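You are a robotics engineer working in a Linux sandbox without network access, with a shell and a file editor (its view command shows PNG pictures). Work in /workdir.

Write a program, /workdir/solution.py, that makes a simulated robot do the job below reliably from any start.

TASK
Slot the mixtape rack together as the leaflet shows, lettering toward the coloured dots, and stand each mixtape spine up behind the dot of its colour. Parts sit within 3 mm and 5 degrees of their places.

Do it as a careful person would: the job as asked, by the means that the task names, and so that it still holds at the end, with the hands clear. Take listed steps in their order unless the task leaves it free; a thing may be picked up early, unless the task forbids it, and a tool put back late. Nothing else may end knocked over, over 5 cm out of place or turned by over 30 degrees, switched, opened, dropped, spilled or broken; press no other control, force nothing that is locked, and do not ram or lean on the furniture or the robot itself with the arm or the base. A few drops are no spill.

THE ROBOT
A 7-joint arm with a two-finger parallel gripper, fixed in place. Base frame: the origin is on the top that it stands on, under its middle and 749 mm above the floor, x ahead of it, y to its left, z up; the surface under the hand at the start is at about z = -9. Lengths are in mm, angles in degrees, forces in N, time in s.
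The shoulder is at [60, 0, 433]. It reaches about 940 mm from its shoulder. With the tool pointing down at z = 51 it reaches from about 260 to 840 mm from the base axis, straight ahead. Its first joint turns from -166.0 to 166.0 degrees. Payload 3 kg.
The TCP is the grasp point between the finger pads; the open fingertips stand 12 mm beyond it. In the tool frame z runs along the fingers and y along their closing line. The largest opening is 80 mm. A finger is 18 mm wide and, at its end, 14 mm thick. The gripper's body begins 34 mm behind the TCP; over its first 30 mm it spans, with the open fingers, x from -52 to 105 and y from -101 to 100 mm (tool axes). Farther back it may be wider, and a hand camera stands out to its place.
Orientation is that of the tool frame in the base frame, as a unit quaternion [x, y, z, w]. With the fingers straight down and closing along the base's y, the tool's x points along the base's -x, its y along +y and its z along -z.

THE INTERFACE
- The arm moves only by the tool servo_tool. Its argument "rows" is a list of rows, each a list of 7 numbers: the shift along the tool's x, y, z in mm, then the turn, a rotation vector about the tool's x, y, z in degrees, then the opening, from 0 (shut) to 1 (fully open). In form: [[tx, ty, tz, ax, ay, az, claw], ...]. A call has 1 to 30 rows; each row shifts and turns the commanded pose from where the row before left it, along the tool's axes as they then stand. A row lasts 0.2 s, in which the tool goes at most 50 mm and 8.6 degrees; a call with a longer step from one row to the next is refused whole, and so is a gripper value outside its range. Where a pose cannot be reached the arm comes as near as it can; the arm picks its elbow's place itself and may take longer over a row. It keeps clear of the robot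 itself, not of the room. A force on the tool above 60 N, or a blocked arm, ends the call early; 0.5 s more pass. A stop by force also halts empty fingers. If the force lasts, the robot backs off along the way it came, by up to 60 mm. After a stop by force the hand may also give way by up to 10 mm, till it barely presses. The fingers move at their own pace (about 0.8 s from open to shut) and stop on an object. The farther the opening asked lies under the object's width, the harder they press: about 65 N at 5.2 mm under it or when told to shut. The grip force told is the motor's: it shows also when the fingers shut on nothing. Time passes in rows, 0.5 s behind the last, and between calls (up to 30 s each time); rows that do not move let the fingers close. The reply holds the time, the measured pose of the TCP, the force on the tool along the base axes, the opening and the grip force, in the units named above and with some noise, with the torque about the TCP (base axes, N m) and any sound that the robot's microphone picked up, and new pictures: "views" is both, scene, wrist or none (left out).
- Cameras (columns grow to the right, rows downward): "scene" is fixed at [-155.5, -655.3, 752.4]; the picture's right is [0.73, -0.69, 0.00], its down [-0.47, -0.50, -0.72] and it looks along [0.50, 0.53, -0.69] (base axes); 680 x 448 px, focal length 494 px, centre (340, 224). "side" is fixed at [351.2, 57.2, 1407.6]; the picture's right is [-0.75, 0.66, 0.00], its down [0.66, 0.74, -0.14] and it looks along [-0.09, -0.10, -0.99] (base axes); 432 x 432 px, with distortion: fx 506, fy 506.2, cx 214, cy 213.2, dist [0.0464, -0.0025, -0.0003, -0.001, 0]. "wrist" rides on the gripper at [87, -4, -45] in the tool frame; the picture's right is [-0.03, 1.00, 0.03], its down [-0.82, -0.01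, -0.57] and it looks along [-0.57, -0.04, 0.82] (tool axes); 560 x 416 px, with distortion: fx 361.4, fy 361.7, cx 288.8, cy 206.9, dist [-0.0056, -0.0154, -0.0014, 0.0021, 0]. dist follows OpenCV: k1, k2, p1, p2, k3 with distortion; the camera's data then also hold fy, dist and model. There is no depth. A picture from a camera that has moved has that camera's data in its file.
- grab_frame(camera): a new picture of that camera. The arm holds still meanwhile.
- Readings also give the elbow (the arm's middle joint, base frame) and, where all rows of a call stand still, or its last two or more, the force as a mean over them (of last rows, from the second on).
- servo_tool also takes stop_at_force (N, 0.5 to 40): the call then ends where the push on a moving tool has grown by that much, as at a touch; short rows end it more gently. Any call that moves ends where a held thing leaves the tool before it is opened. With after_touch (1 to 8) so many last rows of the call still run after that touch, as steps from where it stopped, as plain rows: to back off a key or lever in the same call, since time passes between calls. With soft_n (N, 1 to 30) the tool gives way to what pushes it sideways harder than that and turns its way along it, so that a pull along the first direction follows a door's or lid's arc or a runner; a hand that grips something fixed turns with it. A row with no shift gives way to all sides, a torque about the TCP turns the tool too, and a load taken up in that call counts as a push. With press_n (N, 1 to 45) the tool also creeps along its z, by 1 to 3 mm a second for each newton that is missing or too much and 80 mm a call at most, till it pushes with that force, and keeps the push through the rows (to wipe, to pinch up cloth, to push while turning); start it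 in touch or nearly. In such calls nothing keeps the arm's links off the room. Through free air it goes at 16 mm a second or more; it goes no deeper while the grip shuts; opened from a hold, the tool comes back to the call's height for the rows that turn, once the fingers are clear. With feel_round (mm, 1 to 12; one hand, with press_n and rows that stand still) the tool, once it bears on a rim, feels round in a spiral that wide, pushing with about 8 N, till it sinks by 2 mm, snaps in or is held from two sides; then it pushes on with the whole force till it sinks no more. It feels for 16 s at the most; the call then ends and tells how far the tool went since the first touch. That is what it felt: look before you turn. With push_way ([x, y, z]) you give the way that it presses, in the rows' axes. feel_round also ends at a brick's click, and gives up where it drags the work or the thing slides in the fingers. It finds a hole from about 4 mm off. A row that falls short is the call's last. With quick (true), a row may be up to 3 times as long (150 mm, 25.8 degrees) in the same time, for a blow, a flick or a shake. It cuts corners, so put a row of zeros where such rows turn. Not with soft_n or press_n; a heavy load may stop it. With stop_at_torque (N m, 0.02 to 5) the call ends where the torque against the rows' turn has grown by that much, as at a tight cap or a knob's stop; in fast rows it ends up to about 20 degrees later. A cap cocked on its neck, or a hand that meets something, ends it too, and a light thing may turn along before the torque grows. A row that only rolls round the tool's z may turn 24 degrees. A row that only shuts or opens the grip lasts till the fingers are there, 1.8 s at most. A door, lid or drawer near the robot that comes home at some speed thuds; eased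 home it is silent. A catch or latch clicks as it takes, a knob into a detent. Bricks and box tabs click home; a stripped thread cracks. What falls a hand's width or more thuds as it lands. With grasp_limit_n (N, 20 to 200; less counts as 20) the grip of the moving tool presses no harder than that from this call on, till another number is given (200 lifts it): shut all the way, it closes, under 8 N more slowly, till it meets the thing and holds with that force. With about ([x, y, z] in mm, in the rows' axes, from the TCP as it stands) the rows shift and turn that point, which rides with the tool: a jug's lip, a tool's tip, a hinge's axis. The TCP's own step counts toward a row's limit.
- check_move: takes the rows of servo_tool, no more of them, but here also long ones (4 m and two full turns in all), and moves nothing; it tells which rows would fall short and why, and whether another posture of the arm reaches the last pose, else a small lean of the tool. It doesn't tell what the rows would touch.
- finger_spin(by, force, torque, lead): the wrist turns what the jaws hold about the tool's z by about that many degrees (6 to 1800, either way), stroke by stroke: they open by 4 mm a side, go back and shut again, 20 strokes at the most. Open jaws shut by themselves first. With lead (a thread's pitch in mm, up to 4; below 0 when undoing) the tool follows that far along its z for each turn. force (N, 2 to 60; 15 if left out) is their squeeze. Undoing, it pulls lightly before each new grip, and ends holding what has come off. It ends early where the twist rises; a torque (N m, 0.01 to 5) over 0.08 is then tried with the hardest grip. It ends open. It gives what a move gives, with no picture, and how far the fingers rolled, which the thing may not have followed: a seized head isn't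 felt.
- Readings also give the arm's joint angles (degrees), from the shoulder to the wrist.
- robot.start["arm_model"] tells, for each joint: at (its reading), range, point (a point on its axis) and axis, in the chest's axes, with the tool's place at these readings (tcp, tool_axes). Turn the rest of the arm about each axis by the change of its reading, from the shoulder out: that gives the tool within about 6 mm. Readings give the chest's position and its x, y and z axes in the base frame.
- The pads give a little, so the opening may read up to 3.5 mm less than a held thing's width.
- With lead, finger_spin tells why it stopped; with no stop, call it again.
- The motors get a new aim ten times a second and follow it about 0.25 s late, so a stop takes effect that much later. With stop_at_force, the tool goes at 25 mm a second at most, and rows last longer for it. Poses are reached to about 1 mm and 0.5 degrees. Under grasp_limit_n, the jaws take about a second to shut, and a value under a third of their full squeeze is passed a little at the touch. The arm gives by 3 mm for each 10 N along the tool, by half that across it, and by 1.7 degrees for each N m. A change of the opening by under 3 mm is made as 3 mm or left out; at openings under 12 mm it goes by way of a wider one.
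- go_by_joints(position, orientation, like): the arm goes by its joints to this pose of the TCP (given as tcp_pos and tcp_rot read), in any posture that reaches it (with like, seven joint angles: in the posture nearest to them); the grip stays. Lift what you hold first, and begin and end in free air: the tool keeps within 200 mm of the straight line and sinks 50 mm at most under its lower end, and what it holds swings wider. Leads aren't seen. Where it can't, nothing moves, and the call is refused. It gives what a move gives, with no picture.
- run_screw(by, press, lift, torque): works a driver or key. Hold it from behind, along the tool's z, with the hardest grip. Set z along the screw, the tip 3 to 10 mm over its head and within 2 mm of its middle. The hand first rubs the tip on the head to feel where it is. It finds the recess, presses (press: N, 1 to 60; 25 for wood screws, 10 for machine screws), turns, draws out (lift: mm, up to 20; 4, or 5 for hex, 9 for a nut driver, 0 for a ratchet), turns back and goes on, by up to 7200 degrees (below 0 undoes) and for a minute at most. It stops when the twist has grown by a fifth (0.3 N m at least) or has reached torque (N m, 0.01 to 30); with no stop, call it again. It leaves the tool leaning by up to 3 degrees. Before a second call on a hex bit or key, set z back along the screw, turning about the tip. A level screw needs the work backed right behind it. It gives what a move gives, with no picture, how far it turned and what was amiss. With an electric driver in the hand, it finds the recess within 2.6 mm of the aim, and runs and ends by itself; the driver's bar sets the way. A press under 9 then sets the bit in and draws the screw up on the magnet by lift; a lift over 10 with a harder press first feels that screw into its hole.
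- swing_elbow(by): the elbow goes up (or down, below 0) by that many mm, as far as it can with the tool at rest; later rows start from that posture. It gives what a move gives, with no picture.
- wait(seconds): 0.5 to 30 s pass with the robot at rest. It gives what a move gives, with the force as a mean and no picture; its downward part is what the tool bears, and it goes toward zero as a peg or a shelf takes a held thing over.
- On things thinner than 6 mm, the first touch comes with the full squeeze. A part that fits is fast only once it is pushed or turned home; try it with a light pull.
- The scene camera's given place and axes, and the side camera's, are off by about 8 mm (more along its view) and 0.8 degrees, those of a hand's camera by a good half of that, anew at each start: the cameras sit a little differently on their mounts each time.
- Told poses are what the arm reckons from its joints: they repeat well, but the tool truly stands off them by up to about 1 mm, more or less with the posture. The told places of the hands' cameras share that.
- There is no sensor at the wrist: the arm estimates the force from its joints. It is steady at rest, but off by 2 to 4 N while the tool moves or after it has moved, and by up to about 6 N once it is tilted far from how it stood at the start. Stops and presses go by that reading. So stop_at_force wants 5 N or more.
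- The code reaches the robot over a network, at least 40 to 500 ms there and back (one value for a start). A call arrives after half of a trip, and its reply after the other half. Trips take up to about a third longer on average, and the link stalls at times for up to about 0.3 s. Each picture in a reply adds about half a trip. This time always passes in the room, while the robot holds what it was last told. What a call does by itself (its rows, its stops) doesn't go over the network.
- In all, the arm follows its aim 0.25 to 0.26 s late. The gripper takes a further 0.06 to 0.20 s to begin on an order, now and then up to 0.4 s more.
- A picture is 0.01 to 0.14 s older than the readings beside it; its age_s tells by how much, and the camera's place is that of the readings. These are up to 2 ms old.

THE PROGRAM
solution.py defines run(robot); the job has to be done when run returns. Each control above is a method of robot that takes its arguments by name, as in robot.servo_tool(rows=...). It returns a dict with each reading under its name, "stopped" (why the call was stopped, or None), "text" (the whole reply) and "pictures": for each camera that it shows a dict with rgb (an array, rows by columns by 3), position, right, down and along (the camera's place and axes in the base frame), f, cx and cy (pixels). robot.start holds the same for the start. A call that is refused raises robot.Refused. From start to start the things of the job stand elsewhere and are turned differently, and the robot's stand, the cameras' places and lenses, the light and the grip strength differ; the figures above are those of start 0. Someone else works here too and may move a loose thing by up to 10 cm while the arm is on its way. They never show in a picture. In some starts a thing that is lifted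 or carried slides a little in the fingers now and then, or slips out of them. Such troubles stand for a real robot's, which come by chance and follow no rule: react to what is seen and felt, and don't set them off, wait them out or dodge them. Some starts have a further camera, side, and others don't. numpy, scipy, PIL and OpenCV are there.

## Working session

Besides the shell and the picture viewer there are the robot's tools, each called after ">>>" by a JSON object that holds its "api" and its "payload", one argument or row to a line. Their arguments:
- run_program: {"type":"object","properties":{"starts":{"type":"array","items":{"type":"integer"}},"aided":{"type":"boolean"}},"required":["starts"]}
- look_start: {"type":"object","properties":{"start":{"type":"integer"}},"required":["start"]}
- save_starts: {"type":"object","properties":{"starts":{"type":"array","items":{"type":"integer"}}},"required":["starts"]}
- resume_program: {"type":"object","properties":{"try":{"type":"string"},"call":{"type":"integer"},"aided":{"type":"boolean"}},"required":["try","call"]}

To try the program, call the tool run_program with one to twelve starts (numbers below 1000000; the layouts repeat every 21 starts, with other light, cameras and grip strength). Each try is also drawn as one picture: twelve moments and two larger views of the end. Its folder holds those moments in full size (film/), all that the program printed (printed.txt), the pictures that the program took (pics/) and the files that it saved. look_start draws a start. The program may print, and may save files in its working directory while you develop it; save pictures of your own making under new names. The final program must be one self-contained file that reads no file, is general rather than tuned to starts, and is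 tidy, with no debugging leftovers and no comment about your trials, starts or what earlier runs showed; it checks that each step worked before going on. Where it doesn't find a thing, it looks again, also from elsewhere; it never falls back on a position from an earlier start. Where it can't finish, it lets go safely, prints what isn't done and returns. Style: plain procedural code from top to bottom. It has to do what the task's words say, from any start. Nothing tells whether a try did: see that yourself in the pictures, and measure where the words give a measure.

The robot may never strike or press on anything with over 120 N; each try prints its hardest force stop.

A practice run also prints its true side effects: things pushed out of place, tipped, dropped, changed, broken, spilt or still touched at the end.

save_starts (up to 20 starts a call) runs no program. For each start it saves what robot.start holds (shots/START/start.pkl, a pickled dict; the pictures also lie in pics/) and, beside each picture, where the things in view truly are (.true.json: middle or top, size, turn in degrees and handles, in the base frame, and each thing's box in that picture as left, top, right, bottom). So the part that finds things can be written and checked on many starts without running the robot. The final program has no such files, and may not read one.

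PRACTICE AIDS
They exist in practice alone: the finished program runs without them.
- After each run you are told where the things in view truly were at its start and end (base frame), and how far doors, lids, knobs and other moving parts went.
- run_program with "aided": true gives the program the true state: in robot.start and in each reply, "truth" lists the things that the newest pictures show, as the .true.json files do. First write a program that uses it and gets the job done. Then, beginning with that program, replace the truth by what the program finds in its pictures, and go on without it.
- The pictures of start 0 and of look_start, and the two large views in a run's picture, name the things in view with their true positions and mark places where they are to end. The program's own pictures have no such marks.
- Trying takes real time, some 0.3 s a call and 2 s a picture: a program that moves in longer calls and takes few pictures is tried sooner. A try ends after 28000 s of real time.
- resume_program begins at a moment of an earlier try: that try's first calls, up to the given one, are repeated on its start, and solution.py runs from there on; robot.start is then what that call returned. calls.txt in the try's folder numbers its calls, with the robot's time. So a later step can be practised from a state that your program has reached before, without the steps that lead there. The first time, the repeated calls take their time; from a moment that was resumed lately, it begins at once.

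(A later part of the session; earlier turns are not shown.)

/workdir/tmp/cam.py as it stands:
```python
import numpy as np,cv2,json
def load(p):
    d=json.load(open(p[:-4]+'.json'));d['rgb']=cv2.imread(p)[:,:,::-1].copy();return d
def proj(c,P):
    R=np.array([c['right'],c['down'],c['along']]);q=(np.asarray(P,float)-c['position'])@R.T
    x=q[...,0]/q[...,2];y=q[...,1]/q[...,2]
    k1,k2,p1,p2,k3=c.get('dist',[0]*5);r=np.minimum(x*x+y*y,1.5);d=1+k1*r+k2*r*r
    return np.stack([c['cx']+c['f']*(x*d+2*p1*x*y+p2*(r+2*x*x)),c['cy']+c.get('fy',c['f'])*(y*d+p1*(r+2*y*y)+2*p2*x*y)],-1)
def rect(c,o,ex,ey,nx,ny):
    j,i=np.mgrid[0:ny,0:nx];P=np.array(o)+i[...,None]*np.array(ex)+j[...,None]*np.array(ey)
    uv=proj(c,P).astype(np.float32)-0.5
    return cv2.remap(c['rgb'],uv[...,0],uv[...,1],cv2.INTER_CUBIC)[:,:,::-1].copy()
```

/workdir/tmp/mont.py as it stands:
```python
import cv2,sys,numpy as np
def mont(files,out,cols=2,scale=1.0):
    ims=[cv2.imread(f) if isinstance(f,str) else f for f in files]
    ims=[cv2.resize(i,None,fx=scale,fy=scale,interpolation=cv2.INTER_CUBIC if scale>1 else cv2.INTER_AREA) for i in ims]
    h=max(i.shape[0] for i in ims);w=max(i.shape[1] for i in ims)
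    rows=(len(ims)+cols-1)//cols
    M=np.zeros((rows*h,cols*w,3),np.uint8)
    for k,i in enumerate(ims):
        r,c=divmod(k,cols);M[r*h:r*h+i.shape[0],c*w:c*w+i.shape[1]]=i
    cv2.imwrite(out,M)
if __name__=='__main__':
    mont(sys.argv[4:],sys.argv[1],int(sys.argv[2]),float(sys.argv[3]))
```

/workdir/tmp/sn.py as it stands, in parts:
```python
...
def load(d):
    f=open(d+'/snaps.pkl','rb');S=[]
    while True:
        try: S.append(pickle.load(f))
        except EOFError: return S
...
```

```bash
cd /workdir && cat src/h_grasp.py
```

```text
# ---------------------------------------------------------------- choosing a grip

GRIP_DEPTH = {"divider": 7, "sign": 8, "rail": 5, "tape": 5}
WAY_IN = [shift(z=height) for height in range(20, 130, 20)]

# The tray, about the base's place on it: its holders and rim as low boxes, and spots between them that are flat.
TRAY_SLAB, DIVIDER_HOLDER = (-165, 165, -412, 412, -30, 0), (-62, 62, 222, 395, 0, 16)
TRAY = [DIVIDER_HOLDER, (40, 120, -405, -215, 0, 10), (-120, -40, -405, -235, 0, 10),
        (-165, 165, 405, 412, 0, 3), (-165, 165, -412, -405, 0, 3),
        (158, 165, -412, 412, 0, 3), (-165, -158, -412, 412, 0, 3)]
TRAY += [(x - 13, x + 13, y - 23, y + 23, 0, 15) for x in (-132, 132) for y in (-113, 113)]
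FLAT_SPOTS = [(x, y) for x in (-110, 110) for y in (250, 300, 345)] + [(-100, 0), (100, 0), (0, -290), (0, -345)]


def raised(pose, height):
    return shift(z=height) @ pose


def is_board(part):
    return part["kind"] in ("sign", "rail")


def tilt(pose):
    return np.degrees(np.arccos(np.clip(pose[2, 2], -1, 1)))


def seats(world, job):
    """The poses in the rack that are right for a job's part."""
    base, kind = world["base"]["pose"], job["kind"]
    seat = base @ shift(*np.r_[job["at"], SEAT_Z[kind]] * world["scale"]) @ turn(z=-90 * (kind in ("sign", "rail")))
    return [seat] if kind == "sign" else [seat, seat @ turn(z=180)]


def tray_boxes(world):
    return [scaled_box(world, world["kit"], limits) for limits in TRAY] + world["bad spots"]


def surroundings(world, thing):
    """Boxes that the hand must keep clear of when it is at a part, which may lie on the table beside the tray."""
    pose, half = bounds(world, thing)
    floor = min(world["floor"], pose[2, 3] - abs(pose[2, :3]) @ half)
    return obstacles(dict(world, floor=floor), thing) + STAND + [scaled_box(world, world["kit"], TRAY_SLAB)]


def finger_room(world, thing, tool, width):
    """How much wider than a part the fingers open round it: at most till they stand half way to its neighbours."""
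    boxes = surroundings(world, thing)
    return next((room for room in (15, 11, 8, 5.5, 4.5)
                 if box_gap([tool], fingers(width + 2 * room)[:1], boxes)[0] > -1), 3.5)


def standing_places(world, thing):
    """Poses on the tray's flat spots, with their prices.

    A part that is far from upright may be stood on end first, if a slanting grip on its top edge can follow there.
    """
    length, thickness, height = size_of(world, thing["kind"])
    ends = (0, -1, 1) if tilt(thing["pose"]) > 40 and not is_board(thing) else (0,)
    places, boxes = [], obstacles(dict(world, floor=-400), thing) + tray_boxes(world) + STAND
    for (x, y), angle, end in itertools.product(FLAT_SPOTS, range(0, 360, 30), ends):
        stance = shift(z=length / 2) @ turn(y=-90 * end) @ shift(z=-height / 2) if end else np.eye(4)
        pose = world["kit"] @ shift(x * world["scale"], y * world["scale"]) @ turn(z=angle) @ stance
        gap = box_gap([np.eye(4)], [bounds(world, dict(thing, pose=pose))], boxes)[0]
        price = 30 / gap + np.linalg.norm((pose - thing["pose"])[:2, 3]) / 300 if gap > 6 else np.inf
        if end and gap > 6:
            tool = pose @ shift(end * (length / 2 - 20), 0, height - 5) @ turn(y=180 + 45 * end)
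            price += 6 + 40 * (abs(thing["pose"][2, 0]) > 0.9)
            price += rough_price(world, surroundings(world, thing), tool, thickness)
        if price < np.inf:
            places.append((price, pose))
    return places


def way_out(world, thing):
    """Shifts that take a part out of its holder, and from under the robot's stand where that overhangs it."""
    pose, half = bounds(world, thing)
    for aside in (0, -15, 15, -30, 30, -45, 45):
        sideways = unit(np.cross([0, 0, 1], pose[:3, 0])) * aside
        way = [shift(z=18)] + [shift(*sideways + [0, 0, height]) for height in range(20, 150, 20)]
        if box_gap(way[1:], [(pose, half)], STAND).min() > 8:
            return way
    return [shift(z=height) for height in range(20, 150, 20)]


def upright_grips(world, thing, leans):
    """Grips on the faces of a standing part. With a lean, the fingers tip the part about its lower edge as they shut.

    A grip has the tool's pose in the part's frame ("hold"), the part's pose once it is gripped ("from"), the width
    between the fingers then ("span"), and the width that they need to get round it ("round").
    """
    kind = thing["kind"]
    length, thickness, height = size_of(world, kind)
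    step, usual = (15, 45) if length > 200 else (7, 16)
    most, grips = int((length / 2 - 18) // step) * step, []
    for offset, flip, pitch, lean in itertools.product(range(-most, most + 1, step), (0, 180),
                                                       range(-50, 51, 10), leans):
        depth = GRIP_DEPTH[kind] - (tip_depth(pitch) - tip_depth(0)) * (kind == "rail")
        grips.append({"price": (offset / usual) ** 2 + abs(pitch) / 7 + (pitch / 35) ** 4 + lean ** 2 / 4,
                      "hold": shift(offset, 0, height - depth) @ turn(z=flip) @ turn(y=180 + pitch),
                      "from": thing["pose"] @ turn(x=lean), "span": thickness,
                      "round": thickness + 2 * height * np.radians(abs(lean))})
    return grips


def tip_depth(pitch):
    """How far the lowest corner of a pitched finger lies under the TCP."""
    return 12 * np.cos(np.radians(pitch)) + 9 * abs(np.sin(np.radians(pitch)))


def grip_sides(world, thing):
    """The ways to take a part: by its faces from either long edge, or by its long edges from either face.

    Each has a frame on the side that the fingers come from, the width between them, and the depths, the places
    along the part and the leans that they may have.
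    """
    length, thickness, height = size_of(world, thing["kind"])
    steps, leans = np.array([0, -0.5, 0.5, -1, 1]), (0, -12, 12, -25, 25, -38, 38, -50, 50)
    most = length / 2 - 15 - 15 * (thing["kind"] == "divider")
    sides = [(shift(z=height), thickness, (17, 10), steps * most, leans),
             (turn(x=180), thickness, (17, 10), steps * 26, leans)]
    edges = {"tape": [(height, steps * 42)], "divider": [(height, steps * 25), (height * 45 / 61, (-47, 47))]}
    for side, (span, offsets) in itertools.product((-1, 1), edges.get(thing["kind"], [])):
        depths = (thickness + 6, thickness - 1.5, 7) if span == height else (7,)
        sides.append((shift(0, -side * thickness / 2, height - span / 2) @ turn(x=90 * side),
                      span, depths, offsets, leans[:3]))
    return sides


def all_grips(world, thing):
    """Grips on a part that lies anyhow. With a lean, it swings into line with the fingers as they shut and lift."""
    grips = []
    for side, span, depths, offsets, leans in grip_sides(world, thing):
        for offset, flip, pitch, depth, lean in itertools.product(offsets, (0, 180), range(-75, 76, 15), depths, leans):
            middle, angle = side @ shift(offset, 0, -depth / 2), np.radians(abs(lean))
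            hold = middle @ shift(z=-depth / 2) @ turn(z=flip) @ turn(y=180 + pitch) @ shift(9 * np.sign(pitch), 0, -12)
            start = thing["pose"] @ middle @ turn(x=lean) @ inverse(middle)
            slant = 180 - tilt(start @ hold)
            if slant < 80 and depth - span / 2 * angle > 5 + abs(lean) / 7:
                price = ((offset / 35) ** 2 + (slant / 35) ** 2 + abs(lean) * (0.2 + abs(pitch) / 200)
                         + 2 * depths.index(depth) ** 2)
                grips.append({"price": price, "hold": hold, "from": start, "span": span,
                              "round": span / np.cos(angle) + depth * np.tan(angle)})
    return grips


def ladder(world, kind, hold, pose, way):
    """What it costs to hold a part at a pose and along a way from there, and the postures for that."""
    part = bounds(world, {"kind": kind, "pose": inverse(hold)})
    return posture_chain(world, np.array([np.eye(4)] + way) @ pose @ hold, HAND + [part])


def crampedness(world, boxes, tool, way, width):
    """A price for how near the hand comes to the boxes on its way; infinite where it would touch them."""
    tools = np.array([np.eye(4)] + way[:4]) @ tool
    gap = box_gap(tools[:1], fingers(width), boxes + tray_boxes(world))[0] * 3 + 7
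    for some in (tools[:1], tools[1:]):
        if gap > 1:
            gap = min(gap, box_gap(some, HAND, boxes).min(), box_gap(some, fingers(width), boxes).min() * 3 + 10)
    return 6 * max(1 - gap / 12, 0) ** 2 if gap > 1 else np.inf


def rough_price(world, boxes, tool, width):
    """About what it would cost to grip at a pose of the tool, or at the same with the fingers swapped."""
    prices = [(crampedness(world, boxes, one, WAY_IN, width), one) for one in (tool, tool @ turn(z=180))]
    return min((price + posture_chain(world, [one], HAND)[0] for price, one in prices if price < np.inf),
               default=np.inf)


def best_move(world, thing, grips, goals, refused=()):
    """The cheapest grip that takes a part to one of the goals, each a (price, pose), or None.

    The grip comes back with its whole "price", the number of its "goal" and the "way" out of the part's place.
    """
    kind, way, best, patience = thing["kind"], way_out(world, thing), {"price": np.inf}, 150
    own, boxes = [bounds(world, dict(thing, pose=np.eye(4)))], surroundings(world, thing)
    for grip in sorted(grips, key=lambda grip: grip["price"]):
        hold, price = grip["hold"], grip["price"] + min(price for price, _ in goals)
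        if price > best["price"] or patience < 0:
            break
        if any(np.allclose(hold, other) for other in refused) or box_gap([hold], HAND, own)[0] < 2:
            continue
        price += crampedness(world, boxes, grip["from"] @ hold, way, grip["round"])
        cost, leaving = ladder(world, kind, hold, grip["from"], way) if price < best["price"] else (np.inf, [])
        price += cost - min(price for price, _ in goals)
        for number in np.argsort([price for price, _ in goals]):
            total = price + goals[number][0]
            if total < best["price"]:
                total += crampedness(world, boxes, goals[number][1] @ hold, WAY_IN, grip["span"])
            if total < best["price"]:
                patience -= best["price"] < 25
                cost, arriving = ladder(world, kind, hold, goals[number][1], WAY_IN)
                total += cost + (np.linalg.norm(leaving[-1] - arriving[-1]) / 200 if len(arriving) > 3 else np.inf)
            if total < best["price"]:
                best = dict(grip, price=total, goal=number, way=way)
    return best if "goal" in best else None


def to_highest_edge(pose, half):
    """The way from a box's middle to the middle of the highest of its long edges."""
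    return pose[:3, 1:3] @ (half[1:] * np.sign(pose[2, 1:3]))


def times_tried(stroke, tried):
    return sum(unit(other) @ unit(stroke) > 0.9 for other in tried)


def righting_stroke(world, thing, tried):
    """The spot on a leaning mixtape's highest edge and the shift of that spot which tips it upright, or None."""
    pose, half = bounds(world, thing)
    to_edge, back = to_highest_edge(pose, half), unit(pose[:3, 1] * pose[2, 1] * [1, 1, 0])
    leaning = abs(pose[2, 0]) <= 0.2 and 0.24 < abs(pose[2, 1]) < 0.65
    if thing["kind"] != "tape" or not leaning or times_tried(back, tried):
        return None
    return pose[:3, 3] + to_edge - 4 * back, back * (1.6 * half[1] - 2 * to_edge @ back)


def freeing_stroke(world, thing, tried):
    """The spot on a fallen part and the shift that best draws it to where a grip across it has room, or None.

    A part that leans on something is drawn lengthwise only, and as far as it goes if there is no such room.
    """
    pose, half = bounds(world, thing)
    if abs(pose[2, 1]) < 0.4 or abs(pose[2, 0]) > 0.55 or is_board(thing) or pose[2, 3] > world["level"] + 38:
        return None
    flat, boxes, choices = abs(pose[2, 1]) > 0.87, surroundings(world, thing), []
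    under_side = pose[2, 3] - half[1] if flat else world["level"]
    tool = shift(*pose[:2, 3], under_side + 14) @ turn(z=heading(pose)) @ turn(y=180)
    lengthwise = heading(pose) + np.array([0, 4, -4, 180, 184, 176])
    angles = heading(world["kit"]) + np.arange(0, 360, 15) if flat else lengthwise
    for angle, distance in itertools.product(angles, (28, 42, 60, 80, 105, 130, 160, 190)):
        stroke = turn(z=angle)[:3, 0] * distance
        way = [shift(*part) for part in np.linspace(0, stroke, 8)]
        gaps, steps = (box_gap(way, [(raised(pose, 2), half)], some)
                       for some in (obstacles(dict(world, floor=-400), thing), tray_boxes(world)))
        if gaps.min() > min(gaps[0], 8) - 1:
            price = (distance / 60 + 8 * (steps.min() < min(steps[0], 0) - 1) + 6 * times_tried(stroke, tried)
                     + 3 * (not could_be_there(world, dict(thing, pose=way[-1] @ thing["pose"]), 0)))
            at_most = np.inf if flat else 20 - distance / 30
            choices.append((price + min(rough_price(world, boxes, way[-1] @ tool, 80), at_most), stroke))
    price, stroke = min(choices, key=lambda choice: choice[0], default=(np.inf, None))
    spot = pose[:3, 3] + ([0, 0, half[1] / abs(pose[2, 1])] if flat else to_highest_edge(pose, half))
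    return (spot, stroke) if price < 21 else None


def move_to_seat(world, thing, job):
    goals = [(0, seat) for seat in seats(world, job)]
    for leans in ((0,), (-3, 3, -6, 6)) if tilt(thing["pose"]) < 20 else ():
        move = best_move(world, thing, upright_grips(world, thing, leans), goals, job["failed grips"])
        if move:
            return move
    if is_board(thing) and thing.get("fallen"):
        return best_move(world, thing, all_grips(world, thing), goals, job["failed grips"])
    return None
```

```bash
cd /workdir && cat src/a_head.py src/b_shapes.py src/f_move.py; cat tmp/gx.py; cat tmp/fe.py
```

```text
"""Slots the mixtape rack together and stands each mixtape behind the dot of its colour.

Lengths are in mm and angles in degrees. A pose is a 4 x 4 matrix. A part's own frame has its origin in
the middle of its lower edge, x along it, y through its thickness and z up. The base has its dots at -x.
"""
import itertools

import cv2
import numpy as np
from scipy.optimize import linear_sum_assignment
from scipy.sparse.csgraph import dijkstra
from scipy.spatial import cKDTree
from scipy.spatial.transform import Rotation


# ---------------------------------------------------------------- poses

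def shift(x=0.0, y=0.0, z=0.0):
    pose = np.eye(4)
    pose[:3, 3] = x, y, z
    return pose


def turn(x=0.0, y=0.0, z=0.0):
    pose = np.eye(4)
    pose[:3, :3] = Rotation.from_rotvec([x, y, z], degrees=True).as_matrix()
    return pose


def pose_of(six):
    return shift(*six[:3]) @ turn(*six[3:])


def six_of(pose):
    return np.r_[pose[:3, 3], Rotation.from_matrix(pose[:3, :3]).as_rotvec(degrees=True)]


def inverse(pose):
    return np.linalg.inv(pose)


def moved(pose, points):
    return np.asarray(points, float) @ np.swapaxes(pose[..., :3, :3], -1, -2) + pose[..., None, :3, 3]


def apart(a, b):
    """Distance and angle between two poses."""
    six = six_of(inverse(a) @ b)
    return np.linalg.norm(six[:3]), np.linalg.norm(six[3:])


def heading(pose):
    return np.degrees(np.arctan2(pose[1, 0], pose[0, 0]))


def unit(vectors):
    return vectors / np.maximum(np.linalg.norm(vectors, axis=-1, keepdims=True), 1e-9)


# ---------------------------------------------------------------- the kit's shapes, up to a scale that is measured

SLOTS = (168.25, 56.1, -56.1, -168.25)
BAYS = tuple(middle + step for middle in (112.17, 0, -112.17) for step in (35, 0, -35))
BASE_TOP, RIB_TOP, DOT_X, NOTCH_X = 21, 33, -71, 61.1
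SEAT_Z = {"divider": 5, "sign": 29.7, "rail": 29.7, "tape": BASE_TOP}
UPRIGHT = turn(x=90)
ACROSS = turn(z=90) @ turn(x=90)


def prism(frame, half, *loops):
    """Outlines in a frame's xy plane, drawn out by `half` to both sides."""
    loops = [np.array(loop, float) for loop in loops]
    return {"frame": frame, "half": half, "from": np.concatenate(loops),
            "to": np.concatenate([np.roll(loop, -1, 0) for loop in loops])}


def rectangle(x0, x1, y0, y1):
    return [(x0, y0), (x1, y0), (x1, y1), (x0, y1)]


def mirrored(half_outline):
    return half_outline + [(-x, y) for x, y in reversed(half_outline)]


def notch(middle, half, mouth, floor, bevel=2.5):
    """A notch with a bevelled mouth, as a piece of an outline that runs towards +x."""
    lip = mouth + np.sign(floor - mouth) * bevel
    return [(middle - half - bevel, mouth), (middle - half, lip), (middle - half, floor),
            (middle + half, floor), (middle + half, lip), (middle + half + bevel, mouth)]


def shape(prisms):
    """Prisms, their bounds, and points spread over their edges."""
    starts, ends = [], []
    for part in prisms:
        a, b = ([moved(part["frame"], np.c_[corners, np.full(len(corners), side * part["half"])]) for side in (-1, 1)]
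                for corners in (part["from"], part["to"]))
        starts += [a[0], a[1], a[0]]
        ends += [b[0], b[1], a[1]]
    starts, spans = np.concatenate(starts), np.concatenate(ends) - np.concatenate(starts)
    lengths = np.linalg.norm(spans, axis=1)
    counts = np.where(lengths < 3, 0, np.maximum(3, lengths // 3)).astype(int)
    edge = np.repeat(np.arange(len(counts)), counts)
    along = np.concatenate([np.arange(1, n + 1) / (n + 1) for n in counts])
    return {"prisms": prisms, "points": starts[edge] + spans[edge] * along[:, None], "tangents": unit(spans)[edge],
            "edge": edge, "weights": counts[edge] ** -0.5, "half": np.ptp(starts, axis=0) / 2}


def base_shape():
    plate = prism(shift(z=BASE_TOP / 2), BASE_TOP / 2, rectangle(-79.9, 79.9, -185, 185),
                  *[rectangle(-35.45, 35.45, y - 4.3, y + 4.3) for y in SLOTS])
    ribs = [((a + b) / 2, 8.25, 6) for a, b in zip(BAYS, BAYS[1:]) if a - b < 36]
    ribs += [(y + side * 8.8, 3, 0.7) for y in SLOTS for side in (-1, 1) if abs(y + side) < SLOTS[0]]
    return shape([plate] + [prism(shift(y=y) @ ACROSS, 40.1, mirrored([(foot, BASE_TOP), (top, RIB_TOP)]))
                            for y, foot, top in ribs])


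def divider_shape():
    outline = [(33.5, 0), (35, 1.5), (35, 16), (78, 16), (78, 61)] + notch(NOTCH_X, 3.45, 61, 42.8)[::-1]
    return shape([prism(UPRIGHT, 4, mirrored(outline))])


def board_shape(height):
    notches = notch(SLOTS[1], 4.6, 0, 18.2) + notch(SLOTS[0], 4.6, 0, 18.2)
    return shape([prism(UPRIGHT, 3, mirrored(notches + [(185, 0), (185, height - 4), (181, height)]))])


SHAPES = {"base": base_shape(), "divider": divider_shape(), "sign": board_shape(100), "rail": board_shape(36),
          "tape": shape([prism(UPRIGHT, 8.45, rectangle(-54.45, 54.45, 0, 70))])}


# ---------------------------------------------------------------- moving

TRAVEL_HEIGHT = 135


class Trouble(Exception):
    """A step did not work."""


def size_of(world, kind):
    return 2 * SHAPES[kind]["half"] * world["scale"]


def bounds(world, thing):
    half = size_of(world, thing["kind"]) / 2
    return thing["pose"] @ shift(z=half[2]), half


def scaled_box(world, frame, limits):
    pose, half = box(*np.multiply(limits, world["scale"]))
    return frame @ pose, half


def boxes_of(world, thing):
    if thing["kind"] != "base":
        return [bounds(world, thing)]
    plate, ribs = (-80, 80, -185, 185, 0, BASE_TOP), (-40, 40, -163, 163, 0, RIB_TOP)
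    return [scaled_box(world, thing["pose"], limits) for limits in (plate, ribs)]


def fingers(width):
    return [box(-9, 9, -width / 2 - 14, width / 2 + 14, -8, 12),
            box(-11, 11, -width / 2 - 26, width / 2 + 26, -34, -16)]


def carried_boxes(world):
    return HAND + fingers(world["opening"]) + [bounds(world, thing) for thing in world["things"] if thing["held"]]


def obstacles(world, but=None):
    """Boxes round the things, the table, and the strip behind the kit.

    The leaflet leans in that strip, at the dividers' end. Its other end is entered only for a part that has fallen.
    """
    boxes = [one for thing in world["things"] if thing is not but and not thing["held"]
             for one in boxes_of(world, thing)]
    boxes.append(box(-2000, 2000, -2000, 2000, -500, world["floor"]))
    if "kit" in world:
        fallen = any(thing.get("fallen") for thing in world["things"])
        pose, half = box(0, 150, LEAFLET_END if fallen else -600, 600, 0, 335)
        boxes.append((world["kit"] @ shift(x=172) @ turn(y=30) @ pose, half))
    return boxes


def note(world, reply, aim):
    """Keeps a reply, and the pose from which the next rows count."""
    tool = told_tool(reply)
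    distance, angle = apart(aim, tool)
    world.update(reply=reply, tool=tool, posture=np.array(reply["joint angles"]),
                 aim=aim if distance < 1.5 and angle < 0.8 and not reply["stopped"] else tool)


def rows_to(start, goal, opening, pace):
    six = six_of(inverse(start) @ goal)
    count = int(max(1, np.ceil(np.linalg.norm(six[:3]) / pace), np.ceil(np.linalg.norm(six[3:]) / min(pace / 2, 7))))
    return [[*(turn(*-six[3:] * row / count)[:3, :3] @ six[:3] / count).tolist(), *(six[3:] / count).tolist(),
             float(opening) / 80] for row in range(count)]


def slide(robot, world, *legs, **options):
    """Straight moves, each leg a (pose, mm a row). Tells whether the last pose was reached."""
    rows, goal = [], world["aim"]
    for pose, pace in legs:
        rows += rows_to(goal, pose, world["opening"], pace)
        goal = pose
    for first in range(0, len(rows), 30):
        reply = robot.servo_tool(rows=rows[first:first + 30], **options)
        if reply["stopped"] or "out of reach" in reply["text"]:
            break
    note(world, reply, goal)
    distance, angle = apart(goal, world["tool"])
    return not reply["stopped"] and distance < 4 and angle < 2.5


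def set_opening(robot, world, opening):
    world["opening"] = opening
    note(world, robot.servo_tool(rows=[[0, 0, 0, 0, 0, 0, float(opening) / 80]] * 2), world["aim"])
    return world["reply"]["gripper_width"]


def posture_chain(world, tools, carried):
    """The handiest clear postures in which the arm follows these poses, as far as it can, and what they cost."""
    boxes, chains, costs = obstacles(world), None, None
    for tool in tools:
        postures = postures_for(tool)
        if not len(postures):
            break
        gaps = arm_gap(postures, boxes, carried)
        own = awkwardness(postures) + 6 * np.maximum(1 - gaps / 40, 0) ** 2 + np.where(gaps < 3, np.inf, 0)
        if chains is None:
            longer, totals = postures[:, None], own + np.linalg.norm(postures - world["posture"], axis=1) / 600
        else:
            steps = abs(postures[:, None] - chains[:, -1]).max(2)
            ways = costs + np.where(steps < 30, (steps / 8) ** 2, np.inf)
            longer, totals = np.concatenate([chains[ways.argmin(1)], postures[:, None]], 1), own + ways.min(1)
        if totals.min() == np.inf:
            break
        chains, costs = longer, totals
    if chains is None:
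        return np.inf, []
    return costs.min() / chains.shape[1] + 3 * (len(tools) - chains.shape[1]), chains[costs.argmin()]


def way_is_clear(world, start, goal, height):
    """Whether the arm keeps its distance from everything while its joints run straight to another posture."""
    postures = np.linspace(start, goal, int(abs(goal - start).max() / 4) + 5)
    tools, boxes, carried = arm_at(postures)[0], obstacles(world), carried_boxes(world)
    gone = np.r_[0, np.cumsum(np.linalg.norm(np.diff(tools[:, :3, 3], axis=0), axis=1))]
    lean = np.degrees(np.arccos(np.clip(-tools[:, 2, 2], -1, 1)))
    gaps = np.minimum(box_gap(tools, carried, boxes + STAND), arm_gap(postures, boxes, carried))
    above = box_gap(tools, carried, [box(-2000, 2000, -2000, 2000, -2000, world["floor"])])
    return lean.max() < max(lean[0], lean[-1]) + 25 and all(
        np.all(room >= np.minimum(wanted, np.minimum(room[0] + rise * gone, room[-1] + rise * (gone[-1] - gone)) - 3))
        for room, wanted, rise in ((gaps, 25, 0.08), (above, height - 15, 0.5)))


def route(world, goal, height, scattered=0):
    """Postures that lead clear of everything to the goal posture, or None. Scattered ones widen the search."""
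    if way_is_clear(world, world["posture"], goal, height):
        return [goal]
    nodes, carried = [world["posture"], goal], carried_boxes(world)
    ends = arm_at(nodes)[0]
    middle = ends.mean(0)[:3, 3]
    for posture, tool in zip(nodes[:2], ends):
        outward = unit((tool[:3, 3] - SHOULDER) * [1, 1, 0])
        for rise, out, along in itertools.product((30, 90, 180, 300), (-70, 0, 70, 160), (0, 1)):
            options = postures_for(shift(*outward * out + (middle - tool[:3, 3]) * along + [0, 0, rise]) @ tool, 6.0)
            if len(options):
                nodes.append(options[(np.linalg.norm(options - posture, axis=1) + 30 * awkwardness(options)).argmin()])
    between = np.linspace(*nodes[:2], scattered) + np.random.default_rng(0).normal(0, 18, (scattered, 7))
    nodes = np.concatenate([nodes, np.clip(between, JOINT_RANGE[:, 0] + 3, JOINT_RANGE[:, 1] - 3)])
    gaps = np.minimum(box_gap(arm_at(nodes)[0], carried, obstacles(world) + STAND),
                      arm_gap(nodes, obstacles(world), carried))
    nodes = nodes[(gaps > 25) | (np.arange(len(nodes)) < 2)]
    lengths = np.linalg.norm(nodes[:, None] - nodes, axis=2) + 30
    for _ in range(500):
        distances, towards = dijkstra(lengths, indices=1, return_predecessors=True)
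        if distances[0] > 1e5:
            break
        path = [0]
        while path[-1] != 1:
            path.append(towards[path[-1]])
        bad = next(((a, b) for a, b in zip(path, path[1:])
                    if not way_is_clear(world, nodes[a], nodes[b], height)), None)
        if bad is None:
            return list(nodes[path[1:]])
        lengths[bad] = lengths[bad[::-1]] = 1e6
    return None


def travel(robot, world, goal):
    """Goes through free air to a posture."""
    postures = route(world, goal, world["headroom"]) or route(world, goal, 0) or route(world, goal, 0, 60)
    if postures is None:
        raise Trouble("there is no clear way for the arm")
    while postures:
        tool = arm_at(postures[0])[0][0]
        try:
            note(world, robot.go_by_joints(position=tool[:3, 3].tolist(), like=postures[0].tolist(),
                                           orientation=Rotation.from_matrix(tool[:3, :3]).as_quat().tolist()), tool)
        except robot.Refused as refusal:
            log("  refused", world["posture"], postures[0], refusal)  #dev
            if abs(postures[0] - world["posture"]).max() < 12 or len(postures) > 12:
                raise Trouble(f"the arm refused a move ({refusal})") from None
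            postures.insert(0, (world["posture"] + postures[0]) / 2)
            continue
        if abs(postures[0] - world["posture"]).max() > 15: log("  other posture", world["posture"], postures[0])  #dev
        if world["reply"]["stopped"]:
            raise Trouble(f"the arm was stopped on its way ({world['reply']['stopped']})")
        postures.pop(0)


def snap(robot, world):
    return wrist_view(world, robot.grab_frame(camera="wrist")["pictures"]["wrist"], world["reply"]["gripper_width"])


def look(robot, world, target, distance, bearing, slant):
    """A picture of a point from a handy pose near this distance, compass bearing and slant, or None."""
    choices, carried = [], carried_boxes(world)
    changes = itertools.product((0, -20, 20, -45, 45, -90, 90, 180), (0, -12, 12, 25), (0, -40, 50, 120))
    for price, swing, tip, back in sorted((abs(s) / 25 + abs(t) / 15 + abs(b) / 50, s, t, b) for s, t, b in changes):
        if choices and price > min(cost for cost, _ in choices):
            break
        camera = (shift(*target) @ turn(z=bearing + swing + 90) @ turn(x=180 - slant - tip) @ shift(z=-distance - back))
        tool = camera @ inverse(world["told_mount"])
        if box_gap([tool], carried, obstacles(world) + STAND)[0] > 25:
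            cost, postures = posture_chain(world, [tool], carried)
            choices += [(cost + price, posture) for posture in postures]
    for _, posture in sorted(choices, key=lambda choice: choice[0])[:4]:
        try:
            travel(robot, world, posture)
        except Trouble:
            if world["reply"]["stopped"]:
                raise
            continue
        return snap(robot, world)
    return None


exec(open('tmp/dev.py').read())
import re,fe
rows=[]
for d in sum([sorted(glob.glob('runs/'+a+'*')) for a in sys.argv[1:]],[]):
    if not os.path.exists(d+'/end.pkl'): continue
    T=pickle.load(open(d+'/end.pkl','rb'));J=T and fe.judge(T)
    S=snaps(d);L=open(d+'/log.txt').read().split('\n');n=0;cur=None;R={}
    for l in L:
        if l.startswith(' snap'): n=int(l.split()[1])
        m=re.match(r'\s+(end|pressed \d+) \[([^\]]*)\] (\S+)',l)
        if m and m.group(1)=='end':
            w=S[n-1][0];p=[t for t in w['things'] if t['held']][0];cur=None
            if p['kind']!='tape': continue
            seat=min(seats(w,dict(kind='tape',at=(0,p['bay']))),key=lambda s:apart(s,w['tool']@p['pose'])[1])
            rel=inverse(w['base']['pose'])@seat@inverse(p['pose'])
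            cur=dict(run=d[5:],bay=BAYS.index(p['bay'])+1,rel=rel,z=[],mis=[],tcp=w['tool'][:2,3]);rows.append(cur);R[cur['bay']]=cur
        if m and cur: cur['z'].append(-float(m.group(2).split()[2]))
        m=re.match(r'\s+misfit \[([^\]]*)\]',l)
        if m and cur: cur['mis'].append(float(m.group(1).split()[0]))
        if l.startswith(('take','FINAL')): cur=None
    if J and abs(J[1]).max()<8:
        for b,c in R.items(): c['true']=J[1][6+b]
pickle.dump(rows,open('tmp/gx.pkl','wb'))
import pickle,glob,sys,re,numpy as np
BAYS=(147.17,112.17,77.17,35,0,-35,-77.17,-112.17,-147.17);SLOTS=(168.25,56.1,-56.1,-168.25);NX=61.1
COL='red orange yellow green teal blue purple pink white'.split()
def judge(T):
    G=lambda n:[t for t in T if t['name']==n]
    if len(G('rack divider'))<4 or not all(G(c+' mixtape') for c in COL) or not(G('rack sign') and G('front rail') and G('tape rack base')): return None
    b=G('tape rack base')[0];red=np.array(G('red mixtape')[0]['centre'])
    D=sorted(G('rack divider'),key=lambda t:np.linalg.norm(t['centre']-red))
    P=[('base',b,0,0,16.5,2)]+[('d%d'%i,d,0,y,35.5,1) for i,(d,y) in enumerate(zip(D,SLOTS))]+[('sign',G('rack sign')[0],NX,0,79.7,.5),('rail',G('front rail')[0],-NX,0,47.7,.5)]+[(c,G(c+' mixtape')[0],0,y,56,.3) for c,y in zip(COL,BAYS)]
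    m=np.array([complex(p[2],p[3]) for p in P]);c=np.array([p[1]['centre'] for p in P]);w=np.array([p[5] for p in P]);q=c[:,0]+1j*c[:,1]
    a,t=np.linalg.lstsq(np.c_[m,m*0+1]*w[:,None],q*w,rcond=None)[0];s=abs(a)
    e=(q-a*m-t)/(a/s);z=c[:,2]-s*np.array([p[4] for p in P]);z-=np.median(z[:5])
    yaw=[(p[1]['yaw']-b['yaw']+(180 if p[0]=='sign' else 45))%(360 if p[0]=='sign' else 90)-(180 if p[0]=='sign' else 45) for p in P]
    return [p[0] for p in P],np.c_[e.real,e.imag,z],np.array(yaw)
def show(name,T,extra=''):
    r=judge(T)
    if r is None: print(name,'incomplete view');return
    N,E,Y=r;d=np.linalg.norm(E,axis=1);o=np.argsort(-d)[:2]
    print(name,' '.join('%s %.1f %s'%(N[i],d[i],E[i].round(1)) for i in o),'yaw',abs(Y).max(),extra,'<<<<' if d.max()>2.6 else '')
    return E
if __name__=='__main__':
    A=[]
    if sys.argv[1].endswith('.txt'):
        for l in open(sys.argv[1]):
            T=[dict(name=n.strip(),centre=[float(x) for x in c.split(',')],yaw=float(y)) for n,c,y in re.findall(r'([a-z ]+) middle \[([^\]]*)\], turned (\S+)',l)]
            if T: A.append(show(l.split(':')[0],T))
    else:
      for f in sorted(sum([glob.glob('runs/%s_*/end.pkl'%a) for a in sys.argv[1:]],[])):
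        T=pickle.load(open(f,'rb'))
        F=re.findall(r'FINAL \[([^\]]*)\]',open(f[:-7]+'log.txt').read())
        if T and judge(T): A.append(show(f[5:-8],T,'est %s'%(max(map(float,F[-1].split()),default=0) if F else None)))
    A=np.array([a for a in A if a is not None and abs(a).max()<8])
    print(len(A),'rms\n',np.sqrt((A**2).mean(0)).round(2).T,'\nmean\n',A.mean(0).round(2).T)
```

```bash
cd /workdir && cat tmp/dev.py tmp/devtail.py build.sh tmp/ed.py; ls runs | sed 's/_start.*//' | sort | uniq -c | tail -22; du -sh runs; df -h . | tail -1
```

```text
import sys,glob,json,pickle,os,time;sys.path.insert(0,'/workdir/tmp')
from cam import load
from mont import mont
for _f in sorted(glob.glob('/workdir/src/[a-y]_*.py')): exec(compile(open(_f).read(),_f,'exec'))
np.set_printoptions(suppress=True,precision=2,linewidth=170)
def draw(world,view,things,scale=2,others=()):
    im=cv2.resize(np.clip(255*(view['image']/255)**0.7,0,255).astype(np.uint8)[:,:,::-1],None,fx=scale,fy=scale,interpolation=cv2.INTER_CUBIC)
    for t in things:
        h=edge_hits(world,view,t,things+list(others),2)
        if not h: continue
        uv=(project(view,moved(placed(world,t,view),SHAPES[t['kind']]['points'][h['expected']]))+.5)*scale-.5
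        for p,g in zip(uv,h['confirmed']): cv2.circle(im,(int(p[0]*4),int(p[1]*4)),3,(0,255,0) if g else (0,0,255),-1,cv2.LINE_AA,2)
    return im
KIND={'rack divider':'divider','front rail':'rail','rack sign':'sign','tape rack base':'base'}
def truth_things(T):
    out=[]
    for t in T:
        k=KIND.get(t['name'],'tape' if t['name'].endswith('mixtape') else None)
        if k: out.append(dict(guess(k,shift(*t['centre'][:2],t['foot_top_z'][0])@turn(z=t['yaw']+(90 if k=='base' else 0)),[1,1,1,.2 if k=='base' else 2,.2,1]),name=t['name']))
    return out
def shot(s):
    st=pickle.load(open(f'/workdir/shots/{s}/start.pkl','rb'));T=json.load(open(f'/workdir/shots/{s}/pics/000_scene.true.json'))['things']
    things=truth_things(T);sg=[t for t in things if t['kind']=='sign'][0];scale=[t for t in T if t['name']=='rack sign'][0]['size'][0]/370
    if not any(t['kind']=='base' for t in things): things.append(dict(guess('base',sg['pose']@turn(z=-90)@shift(x=-131.5*scale),[1]*6),name='base'))
    return st,things,scale
SHOTS=sorted(int(x) for x in os.listdir('/workdir/shots'))
def log(*a):
    if os.environ.get('V'): print(*a)
def replay(d):
    D=pickle.load(open(d+'/survey.pkl','rb'));views=D['views']
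    for v in views: v['image']=v['image'].astype(np.float32);v['slack']=np.eye(4)
    world=dict(told_mount=D['told_mount'],mount=D['told_mount'],scale=.97,things=[])
    queue=views if D.get('ordered') else [views[0],views[-2],views[-1]]+views[1:-2]
    queue=list(queue)
    def nxt(*a):
        if not queue: return None
        v=queue.pop(0);v['camera']=v['tool']@world['mount'];return v
    def fb(r,w):
        v=nxt();return base_in(w,v,D['kit'][:3,3]),v
    globals().update(look=nxt,find_base=fb)
    return world,survey(None,world),D
def snaps(d):
    out=[];f=open(d+'/snaps.pkl','rb');pics=sorted(glob.glob(d+'/pics/*wrist.png'),key=lambda p:int(os.path.basename(p).split('_')[0]))[1:]
    for p in pics:
        try: w,width=pickle.load(f)
        except EOFError: break
        [t.update(form=SHAPES[t['kind']]) for t in w['things']];out.append((w,p,width))
    return out
def snapview(S,k):
    w,p,width=S[k];return w,wrist_view(w,load(p),width)


DEV = {'truth':[]}
KIND={'rack divider':'divider','front rail':'rail','rack sign':'sign','tape rack base':'base'}
def log(*a):
    np.set_printoptions(suppress=True,precision=1,linewidth=170,formatter={'float_kind':lambda x:'%.1f'%x})
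    with open("log.txt","a") as f: print(*[("STOP" if isinstance(x,str) and "as much as was asked" in x else round(float(x),3) if isinstance(x,(float,np.floating)) else x) for x in a],file=f)
def dump(world,views):
    import pickle
    V=[{k:(x.astype(np.float16) if k=='image' else x) for k,x in v.items() if k not in('edges','lines')} for v in views]
    pickle.dump(dict(views=V,ordered=True,world={k:x for k,x in world.items() if k!='reply'},truth=DEV['robot'].start.get('truth')),open('survey.pkl','wb'))
def snap(robot,world):
    import pickle
    r=robot.grab_frame(camera="wrist");DEV['truth']=r.get('truth') or []
    v=wrist_view(world, r["pictures"]["wrist"], world["reply"]["gripper_width"]);DEV['n']=DEV.get('n',0)+1
    log(' snap',DEV['n'],'t',world['reply']['time_s'])
    with open('snaps.pkl','ab') as f: T=[{k:x for k,x in t.items() if k not in('form','colours')} for t in world['things']];pickle.dump(({k:x for k,x in world.items() if k!='reply'}|{'truth':DEV['truth'],'things':T,'base':T[0] if T else None},v['width']),f)
    return v
def _kind(t): return KIND.get(t['name'],'tape' if t['name'].endswith('mixtape') else None)
def true_error(world,part):
    P=world['tool']@bounds(world,part)[0]
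    e=[(moved(inverse(P),[t['centre']])[0],t['tilt'],np.ptp(t['foot_top_z'])-size_of(world,part['kind'])[2]) for t in DEV['truth'] if _kind(t)==part['kind']]
    if e: log('  true',*min(e,key=lambda x:np.linalg.norm(x[0])))
def true_changes(world):
    for t in DEV['truth']:
        if _kind(t) and min([np.linalg.norm(bounds(world,x)[0][:3,3]-t['centre']) for x in world['things'] if x['kind']==_kind(t)]+[999])>4: log('UNKNOWN',t['name'],t['centre'],t['yaw'],t['tilt'],t['foot_top_z'])
_note=note
def note(world,reply,aim):
    _note(world,reply,aim)
    x={k:v for k,v in reply.items() if k not in DEV['robot'].start and k!='stops so far' and 'allow' not in k and 'mean' not in k and 'as much as' not in str(v)}
    if x: log('  !!',reply['time_s'],str(x)[:150],reply['tcp_pos'])

_run=run
def run(robot):
    import time
    t=time.time()
    try: _run(robot)
    except SystemError: print('gave up')
    r=robot.grab_frame(camera='scene')
    import pickle;pickle.dump(r.get('truth'),open('end.pkl','wb'));log('END real',round(time.time()-t),'cpu',round(time.process_time()))

DROPS={};STOP='';TOPPLE=0
def dev_drop(robot,world,part,job):
    k=part['kind'];seen=DEV.setdefault('jobs'+k,[])
    if k==STOP: raise SystemError
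    if job['name'] in seen: return
    seen.append(job['name'])
    if TOPPLE and k=='tape' and not part.get('fallen') and (inverse(world['kit'])@world['tool'])[1,3]>-262*world['scale']:
        rng=np.random.default_rng(int(abs(world['tool'][0,3])));K=world['kit'][:3,:3]
        P=part['move']['from'];P=shift(*K@[rng.uniform(-4,4),rng.uniform(0,5),rng.uniform(25,45)])@shift(*P[:3,3])@turn(*K@[-rng.uniform(7,11),0,rng.uniform(-3,3)])@shift(*-P[:3,3])@P
        slide(robot,world,(P@inverse(part['pose']),5),stop_at_force=10);log('DROP',k,six_of(inverse(world['kit'])@world['tool']@part['pose']));set_opening(robot,world,30);slide(robot,world,(raised(world['aim'],50),10));set_opening(robot,world,0)
    if len(seen) in DROPS.get(k,()) and not part.get('fallen'):
        rng=np.random.default_rng(int(abs(world['tool'][0,3])))
        A=world['aim'];P=A@part['pose'];d=(seats(world,job)[0]-P)[:3,3]*[1,1,0];d=unit(d)*min(np.linalg.norm(d),330)*rng.uniform(0.05,0.75)
        if k=='tape' and len(seen) in (1,3): d=np.array([0,0,-rng.uniform(20,70)])
        if k in('sign','rail'): d=unit(d)*rng.uniform(20,170)+[0,0,1e-3]
        g=shift(*d+[0,0,15])@shift(*A[:3,3])@turn(*P[:3,:3]@(rng.uniform(-1,1,3)*([5,3,3] if d[2] else [6,6,12 if k in('tape','divider') else 2])))@shift(*-A[:3,3])@A
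        slide(robot,world,(g,10),stop_at_force=15);log('DROP',k,six_of(inverse(world['kit'])@world['tool']@part['pose']));set_opening(robot,world,40);set_opening(robot,world,0)
def dev_trouble():
    DEV['troubles']=DEV.get('troubles',0)+1
    if DEV['troubles']>20: raise SystemError
#!/bin/bash
cd /workdir
if [ "$1" = final ]; then cat src/[a-z]_*.py | grep -v '#dev$' > solution.py; else cat src/[a-z]_*.py tmp/devtail.py > solution.py; fi
python3 -c "import ast;ast.parse(open('solution.py').read())"; python3 -m pyflakes solution.py 2>/dev/null; wc -l solution.py
def sub(f,a,b):
    import glob
    f=glob.glob('/workdir/src/'+f+'_*.py')[0] if len(f)==1 else f
    s=open(f).read(); assert s.count(a)==1,(f,a,s.count(a)); open(f,'w').write(s.replace(a,b))
def between(f,a,b,new):
    import glob
    f=glob.glob('/workdir/src/'+f+'_*.py')[0] if len(f)==1 else f
    s=open(f).read();i=s.index(a);j=s.index(b,i) if b else len(s);open(f,'w').write(s[:i]+new+s[j:])
      1 027
      1 028
     12 029
      8 030
     12 031
      1 032
     11 033
     12 034
      8 035
      5 036
     12 037
     10 038
     12 039
      2 040
      1 041
      1 042
      1 043
      1 044
      1 045
      1 046
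      1 047
      8 048
9.8G	runs
/dev/vda        252G   12G   70G  14% /
```

```bash
cd /workdir && cat > tmp/gy.py <<'E'
exec(open('tmp/dev.py').read())
rows=pickle.load(open('tmp/gx.pkl','rb'))
print(len(rows), sorted(set(r['run'][:3] for r in rows)))
import collections
G=collections.defaultdict(list)
for r in rows:
    rel=r['rel']
    cam='sign' if rel[0,0]>0 else 'dots'
    lean=np.degrees(np.arctan2(-rel[0,2],-rel[2,2]))
    G[(cam,int(round(lean/10)*10),int(round(rel[0,3]/7)*7))].append(r)
for k in sorted(G):
    g=G[k]
    print(k,len(g),'first z',np.round(np.median([r['z'][0] for r in g]),1),np.round(max(r['z'][0] for r in g),1),'true x',np.round([r['true'][0] for r in g if 'true' in r and abs(r['true'][0])>1.3],1), 'bays',sorted(set(r['bay'] for r in g)))
E
python3 tmp/gy.py
```

```text
628 ['029', '031', '033', '034', '035', '037', '038', '040', '048']
('dots', -40, -21) 1 first z 0.7 0.7 true x [] bays [8]
('dots', -20, -14) 4 first z 0.2 0.7 true x [] bays [1, 9]
('dots', -10, -28) 1 first z 0.2 0.2 true x [] bays [7]
('dots', -10, -21) 2 first z -0.2 -0.0 true x [] bays [8]
('dots', -10, -14) 1 first z -0.3 -0.3 true x [] bays [1]
('dots', -10, -7) 4 first z -0.6 -0.4 true x [] bays [7, 9]
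('dots', -10, 0) 1 first z -0.8 -0.8 true x [] bays [7]
('dots', -10, 7) 1 first z -0.4 -0.4 true x [] bays [5]
('dots', 0, -28) 2 first z 0.4 0.5 true x [] bays [8]
('dots', 0, -21) 1 first z 0.4 0.4 true x [] bays [5]
('dots', 0, -14) 7 first z 0.0 0.9 true x [] bays [1, 5, 6, 8, 9]
('dots', 0, -7) 88 first z -0.2 7.3 true x [-3.4  1.4] bays [1, 2, 3, 4, 5, 6, 7, 8, 9]
('dots', 0, 0) 55 first z 0.0 2.8 true x [] bays [1, 3, 4, 5, 6, 7, 8, 9]
('dots', 0, 7) 42 first z -0.1 7.2 true x [] bays [1, 2, 3, 5, 6, 7, 8, 9]
('dots', 0, 14) 23 first z -0.1 5.4 true x [-1.3] bays [3, 4, 5, 6, 7, 9]
('dots', 0, 21) 3 first z -0.2 -0.0 true x [] bays [3, 4, 8]
('dots', 0, 28) 2 first z 0.4 1.2 true x [] bays [5]
('dots', 10, -35) 1 first z 1.6 1.6 true x [] bays [1]
('dots', 10, -14) 18 first z 0.2 7.1 true x [] bays [1, 2, 3, 5]
('dots', 10, 14) 2 first z 3.6 4.1 true x [3.3] bays [5]
('dots', 10, 21) 5 first z 3.5 4.8 true x [] bays [5]
('dots', 20, -28) 2 first z -0.0 0.1 true x [] bays [1, 4]
('dots', 20, -21) 1 first z -0.3 -0.3 true x [] bays [3]
('sign', -40, -28) 1 first z -0.1 -0.1 true x [] bays [3]
('sign', -40, -21) 3 first z 0.6 2.3 true x [] bays [7, 9]
('sign', -30, -35) 4 first z 0.4 0.6 true x [] bays [5]
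('sign', -30, -28) 12 first z 0.5 6.0 true x [-1.3] bays [5, 8]
('sign', -30, -21) 8 first z 0.7 1.4 true x [] bays [3, 5, 6, 7]
('sign', -30, -14) 6 first z 0.6 0.6 true x [] bays [3, 7]
('sign', -30, -7) 8 first z 1.3 34.4 true x [] bays [1, 3, 7]
('sign', -30, 0) 4 first z 1.8 3.1 true x [-2.1] bays [1]
('sign', -30, 7) 1 first z 0.5 0.5 true x [] bays [3]
('sign', -20, -35) 1 first z 0.6 0.6 true x [] bays [7]
('sign', -20, -28) 1 first z 0.4 0.4 true x [] bays [7]
('sign', -20, -14) 5 first z 0.1 0.4 true x [] bays [1, 4, 5]
('sign', -20, -7) 12 first z 0.0 5.4 true x [] bays [1, 2, 4, 6, 7, 9]
('sign', -20, 0) 8 first z -0.1 1.5 true x [] bays [6, 7, 8, 9]
('sign', -20, 7) 2 first z -0.1 -0.0 true x [] bays [4, 6]
('sign', -10, -28) 9 first z -0.4 1.8 true x [-1.7] bays [1, 3, 4, 5, 8]
('sign', -10, -21) 46 first z -0.2 5.3 true x [-1.5] bays [5, 8, 9]
('sign', -10, -14) 1 first z -0.1 -0.1 true x [] bays [8]
('sign', 0, 7) 3 first z 2.0 2.4 true x [] bays [2, 6]
('sign', 0, 14) 27 first z 0.1 1.8 true x [] bays [1, 2, 3, 4, 6]
('sign', 10, 0) 4 first z 1.5 1.9 true x [] bays [1, 3, 5]
('sign', 10, 7) 98 first z 0.2 6.9 true x [-1.7  1.8 -1.5 -2.   1.3  1.4 -1.3] bays [1, 2, 3, 4, 5, 6, 7, 8]
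('sign', 10, 14) 68 first z 0.1 2.2 true x [] bays [1, 2, 3, 4, 5, 6, 7, 8]
('sign', 10, 21) 1 first z -1.9 -1.9 true x [] bays [5]
('sign', 20, 0) 2 first z 0.7 1.1 true x [] bays [2]
('sign', 20, 7) 19 first z 0.1 19.5 true x [2.] bays [2, 4, 5]
('sign', 20, 14) 2 first z 9.2 16.3 true x [] bays [3]
('sign', 30, 7) 4 first z 16.0 19.1 true x [] bays [5]
('sign', 30, 14) 1 first z 12.5 12.5 true x [] bays [5]
```

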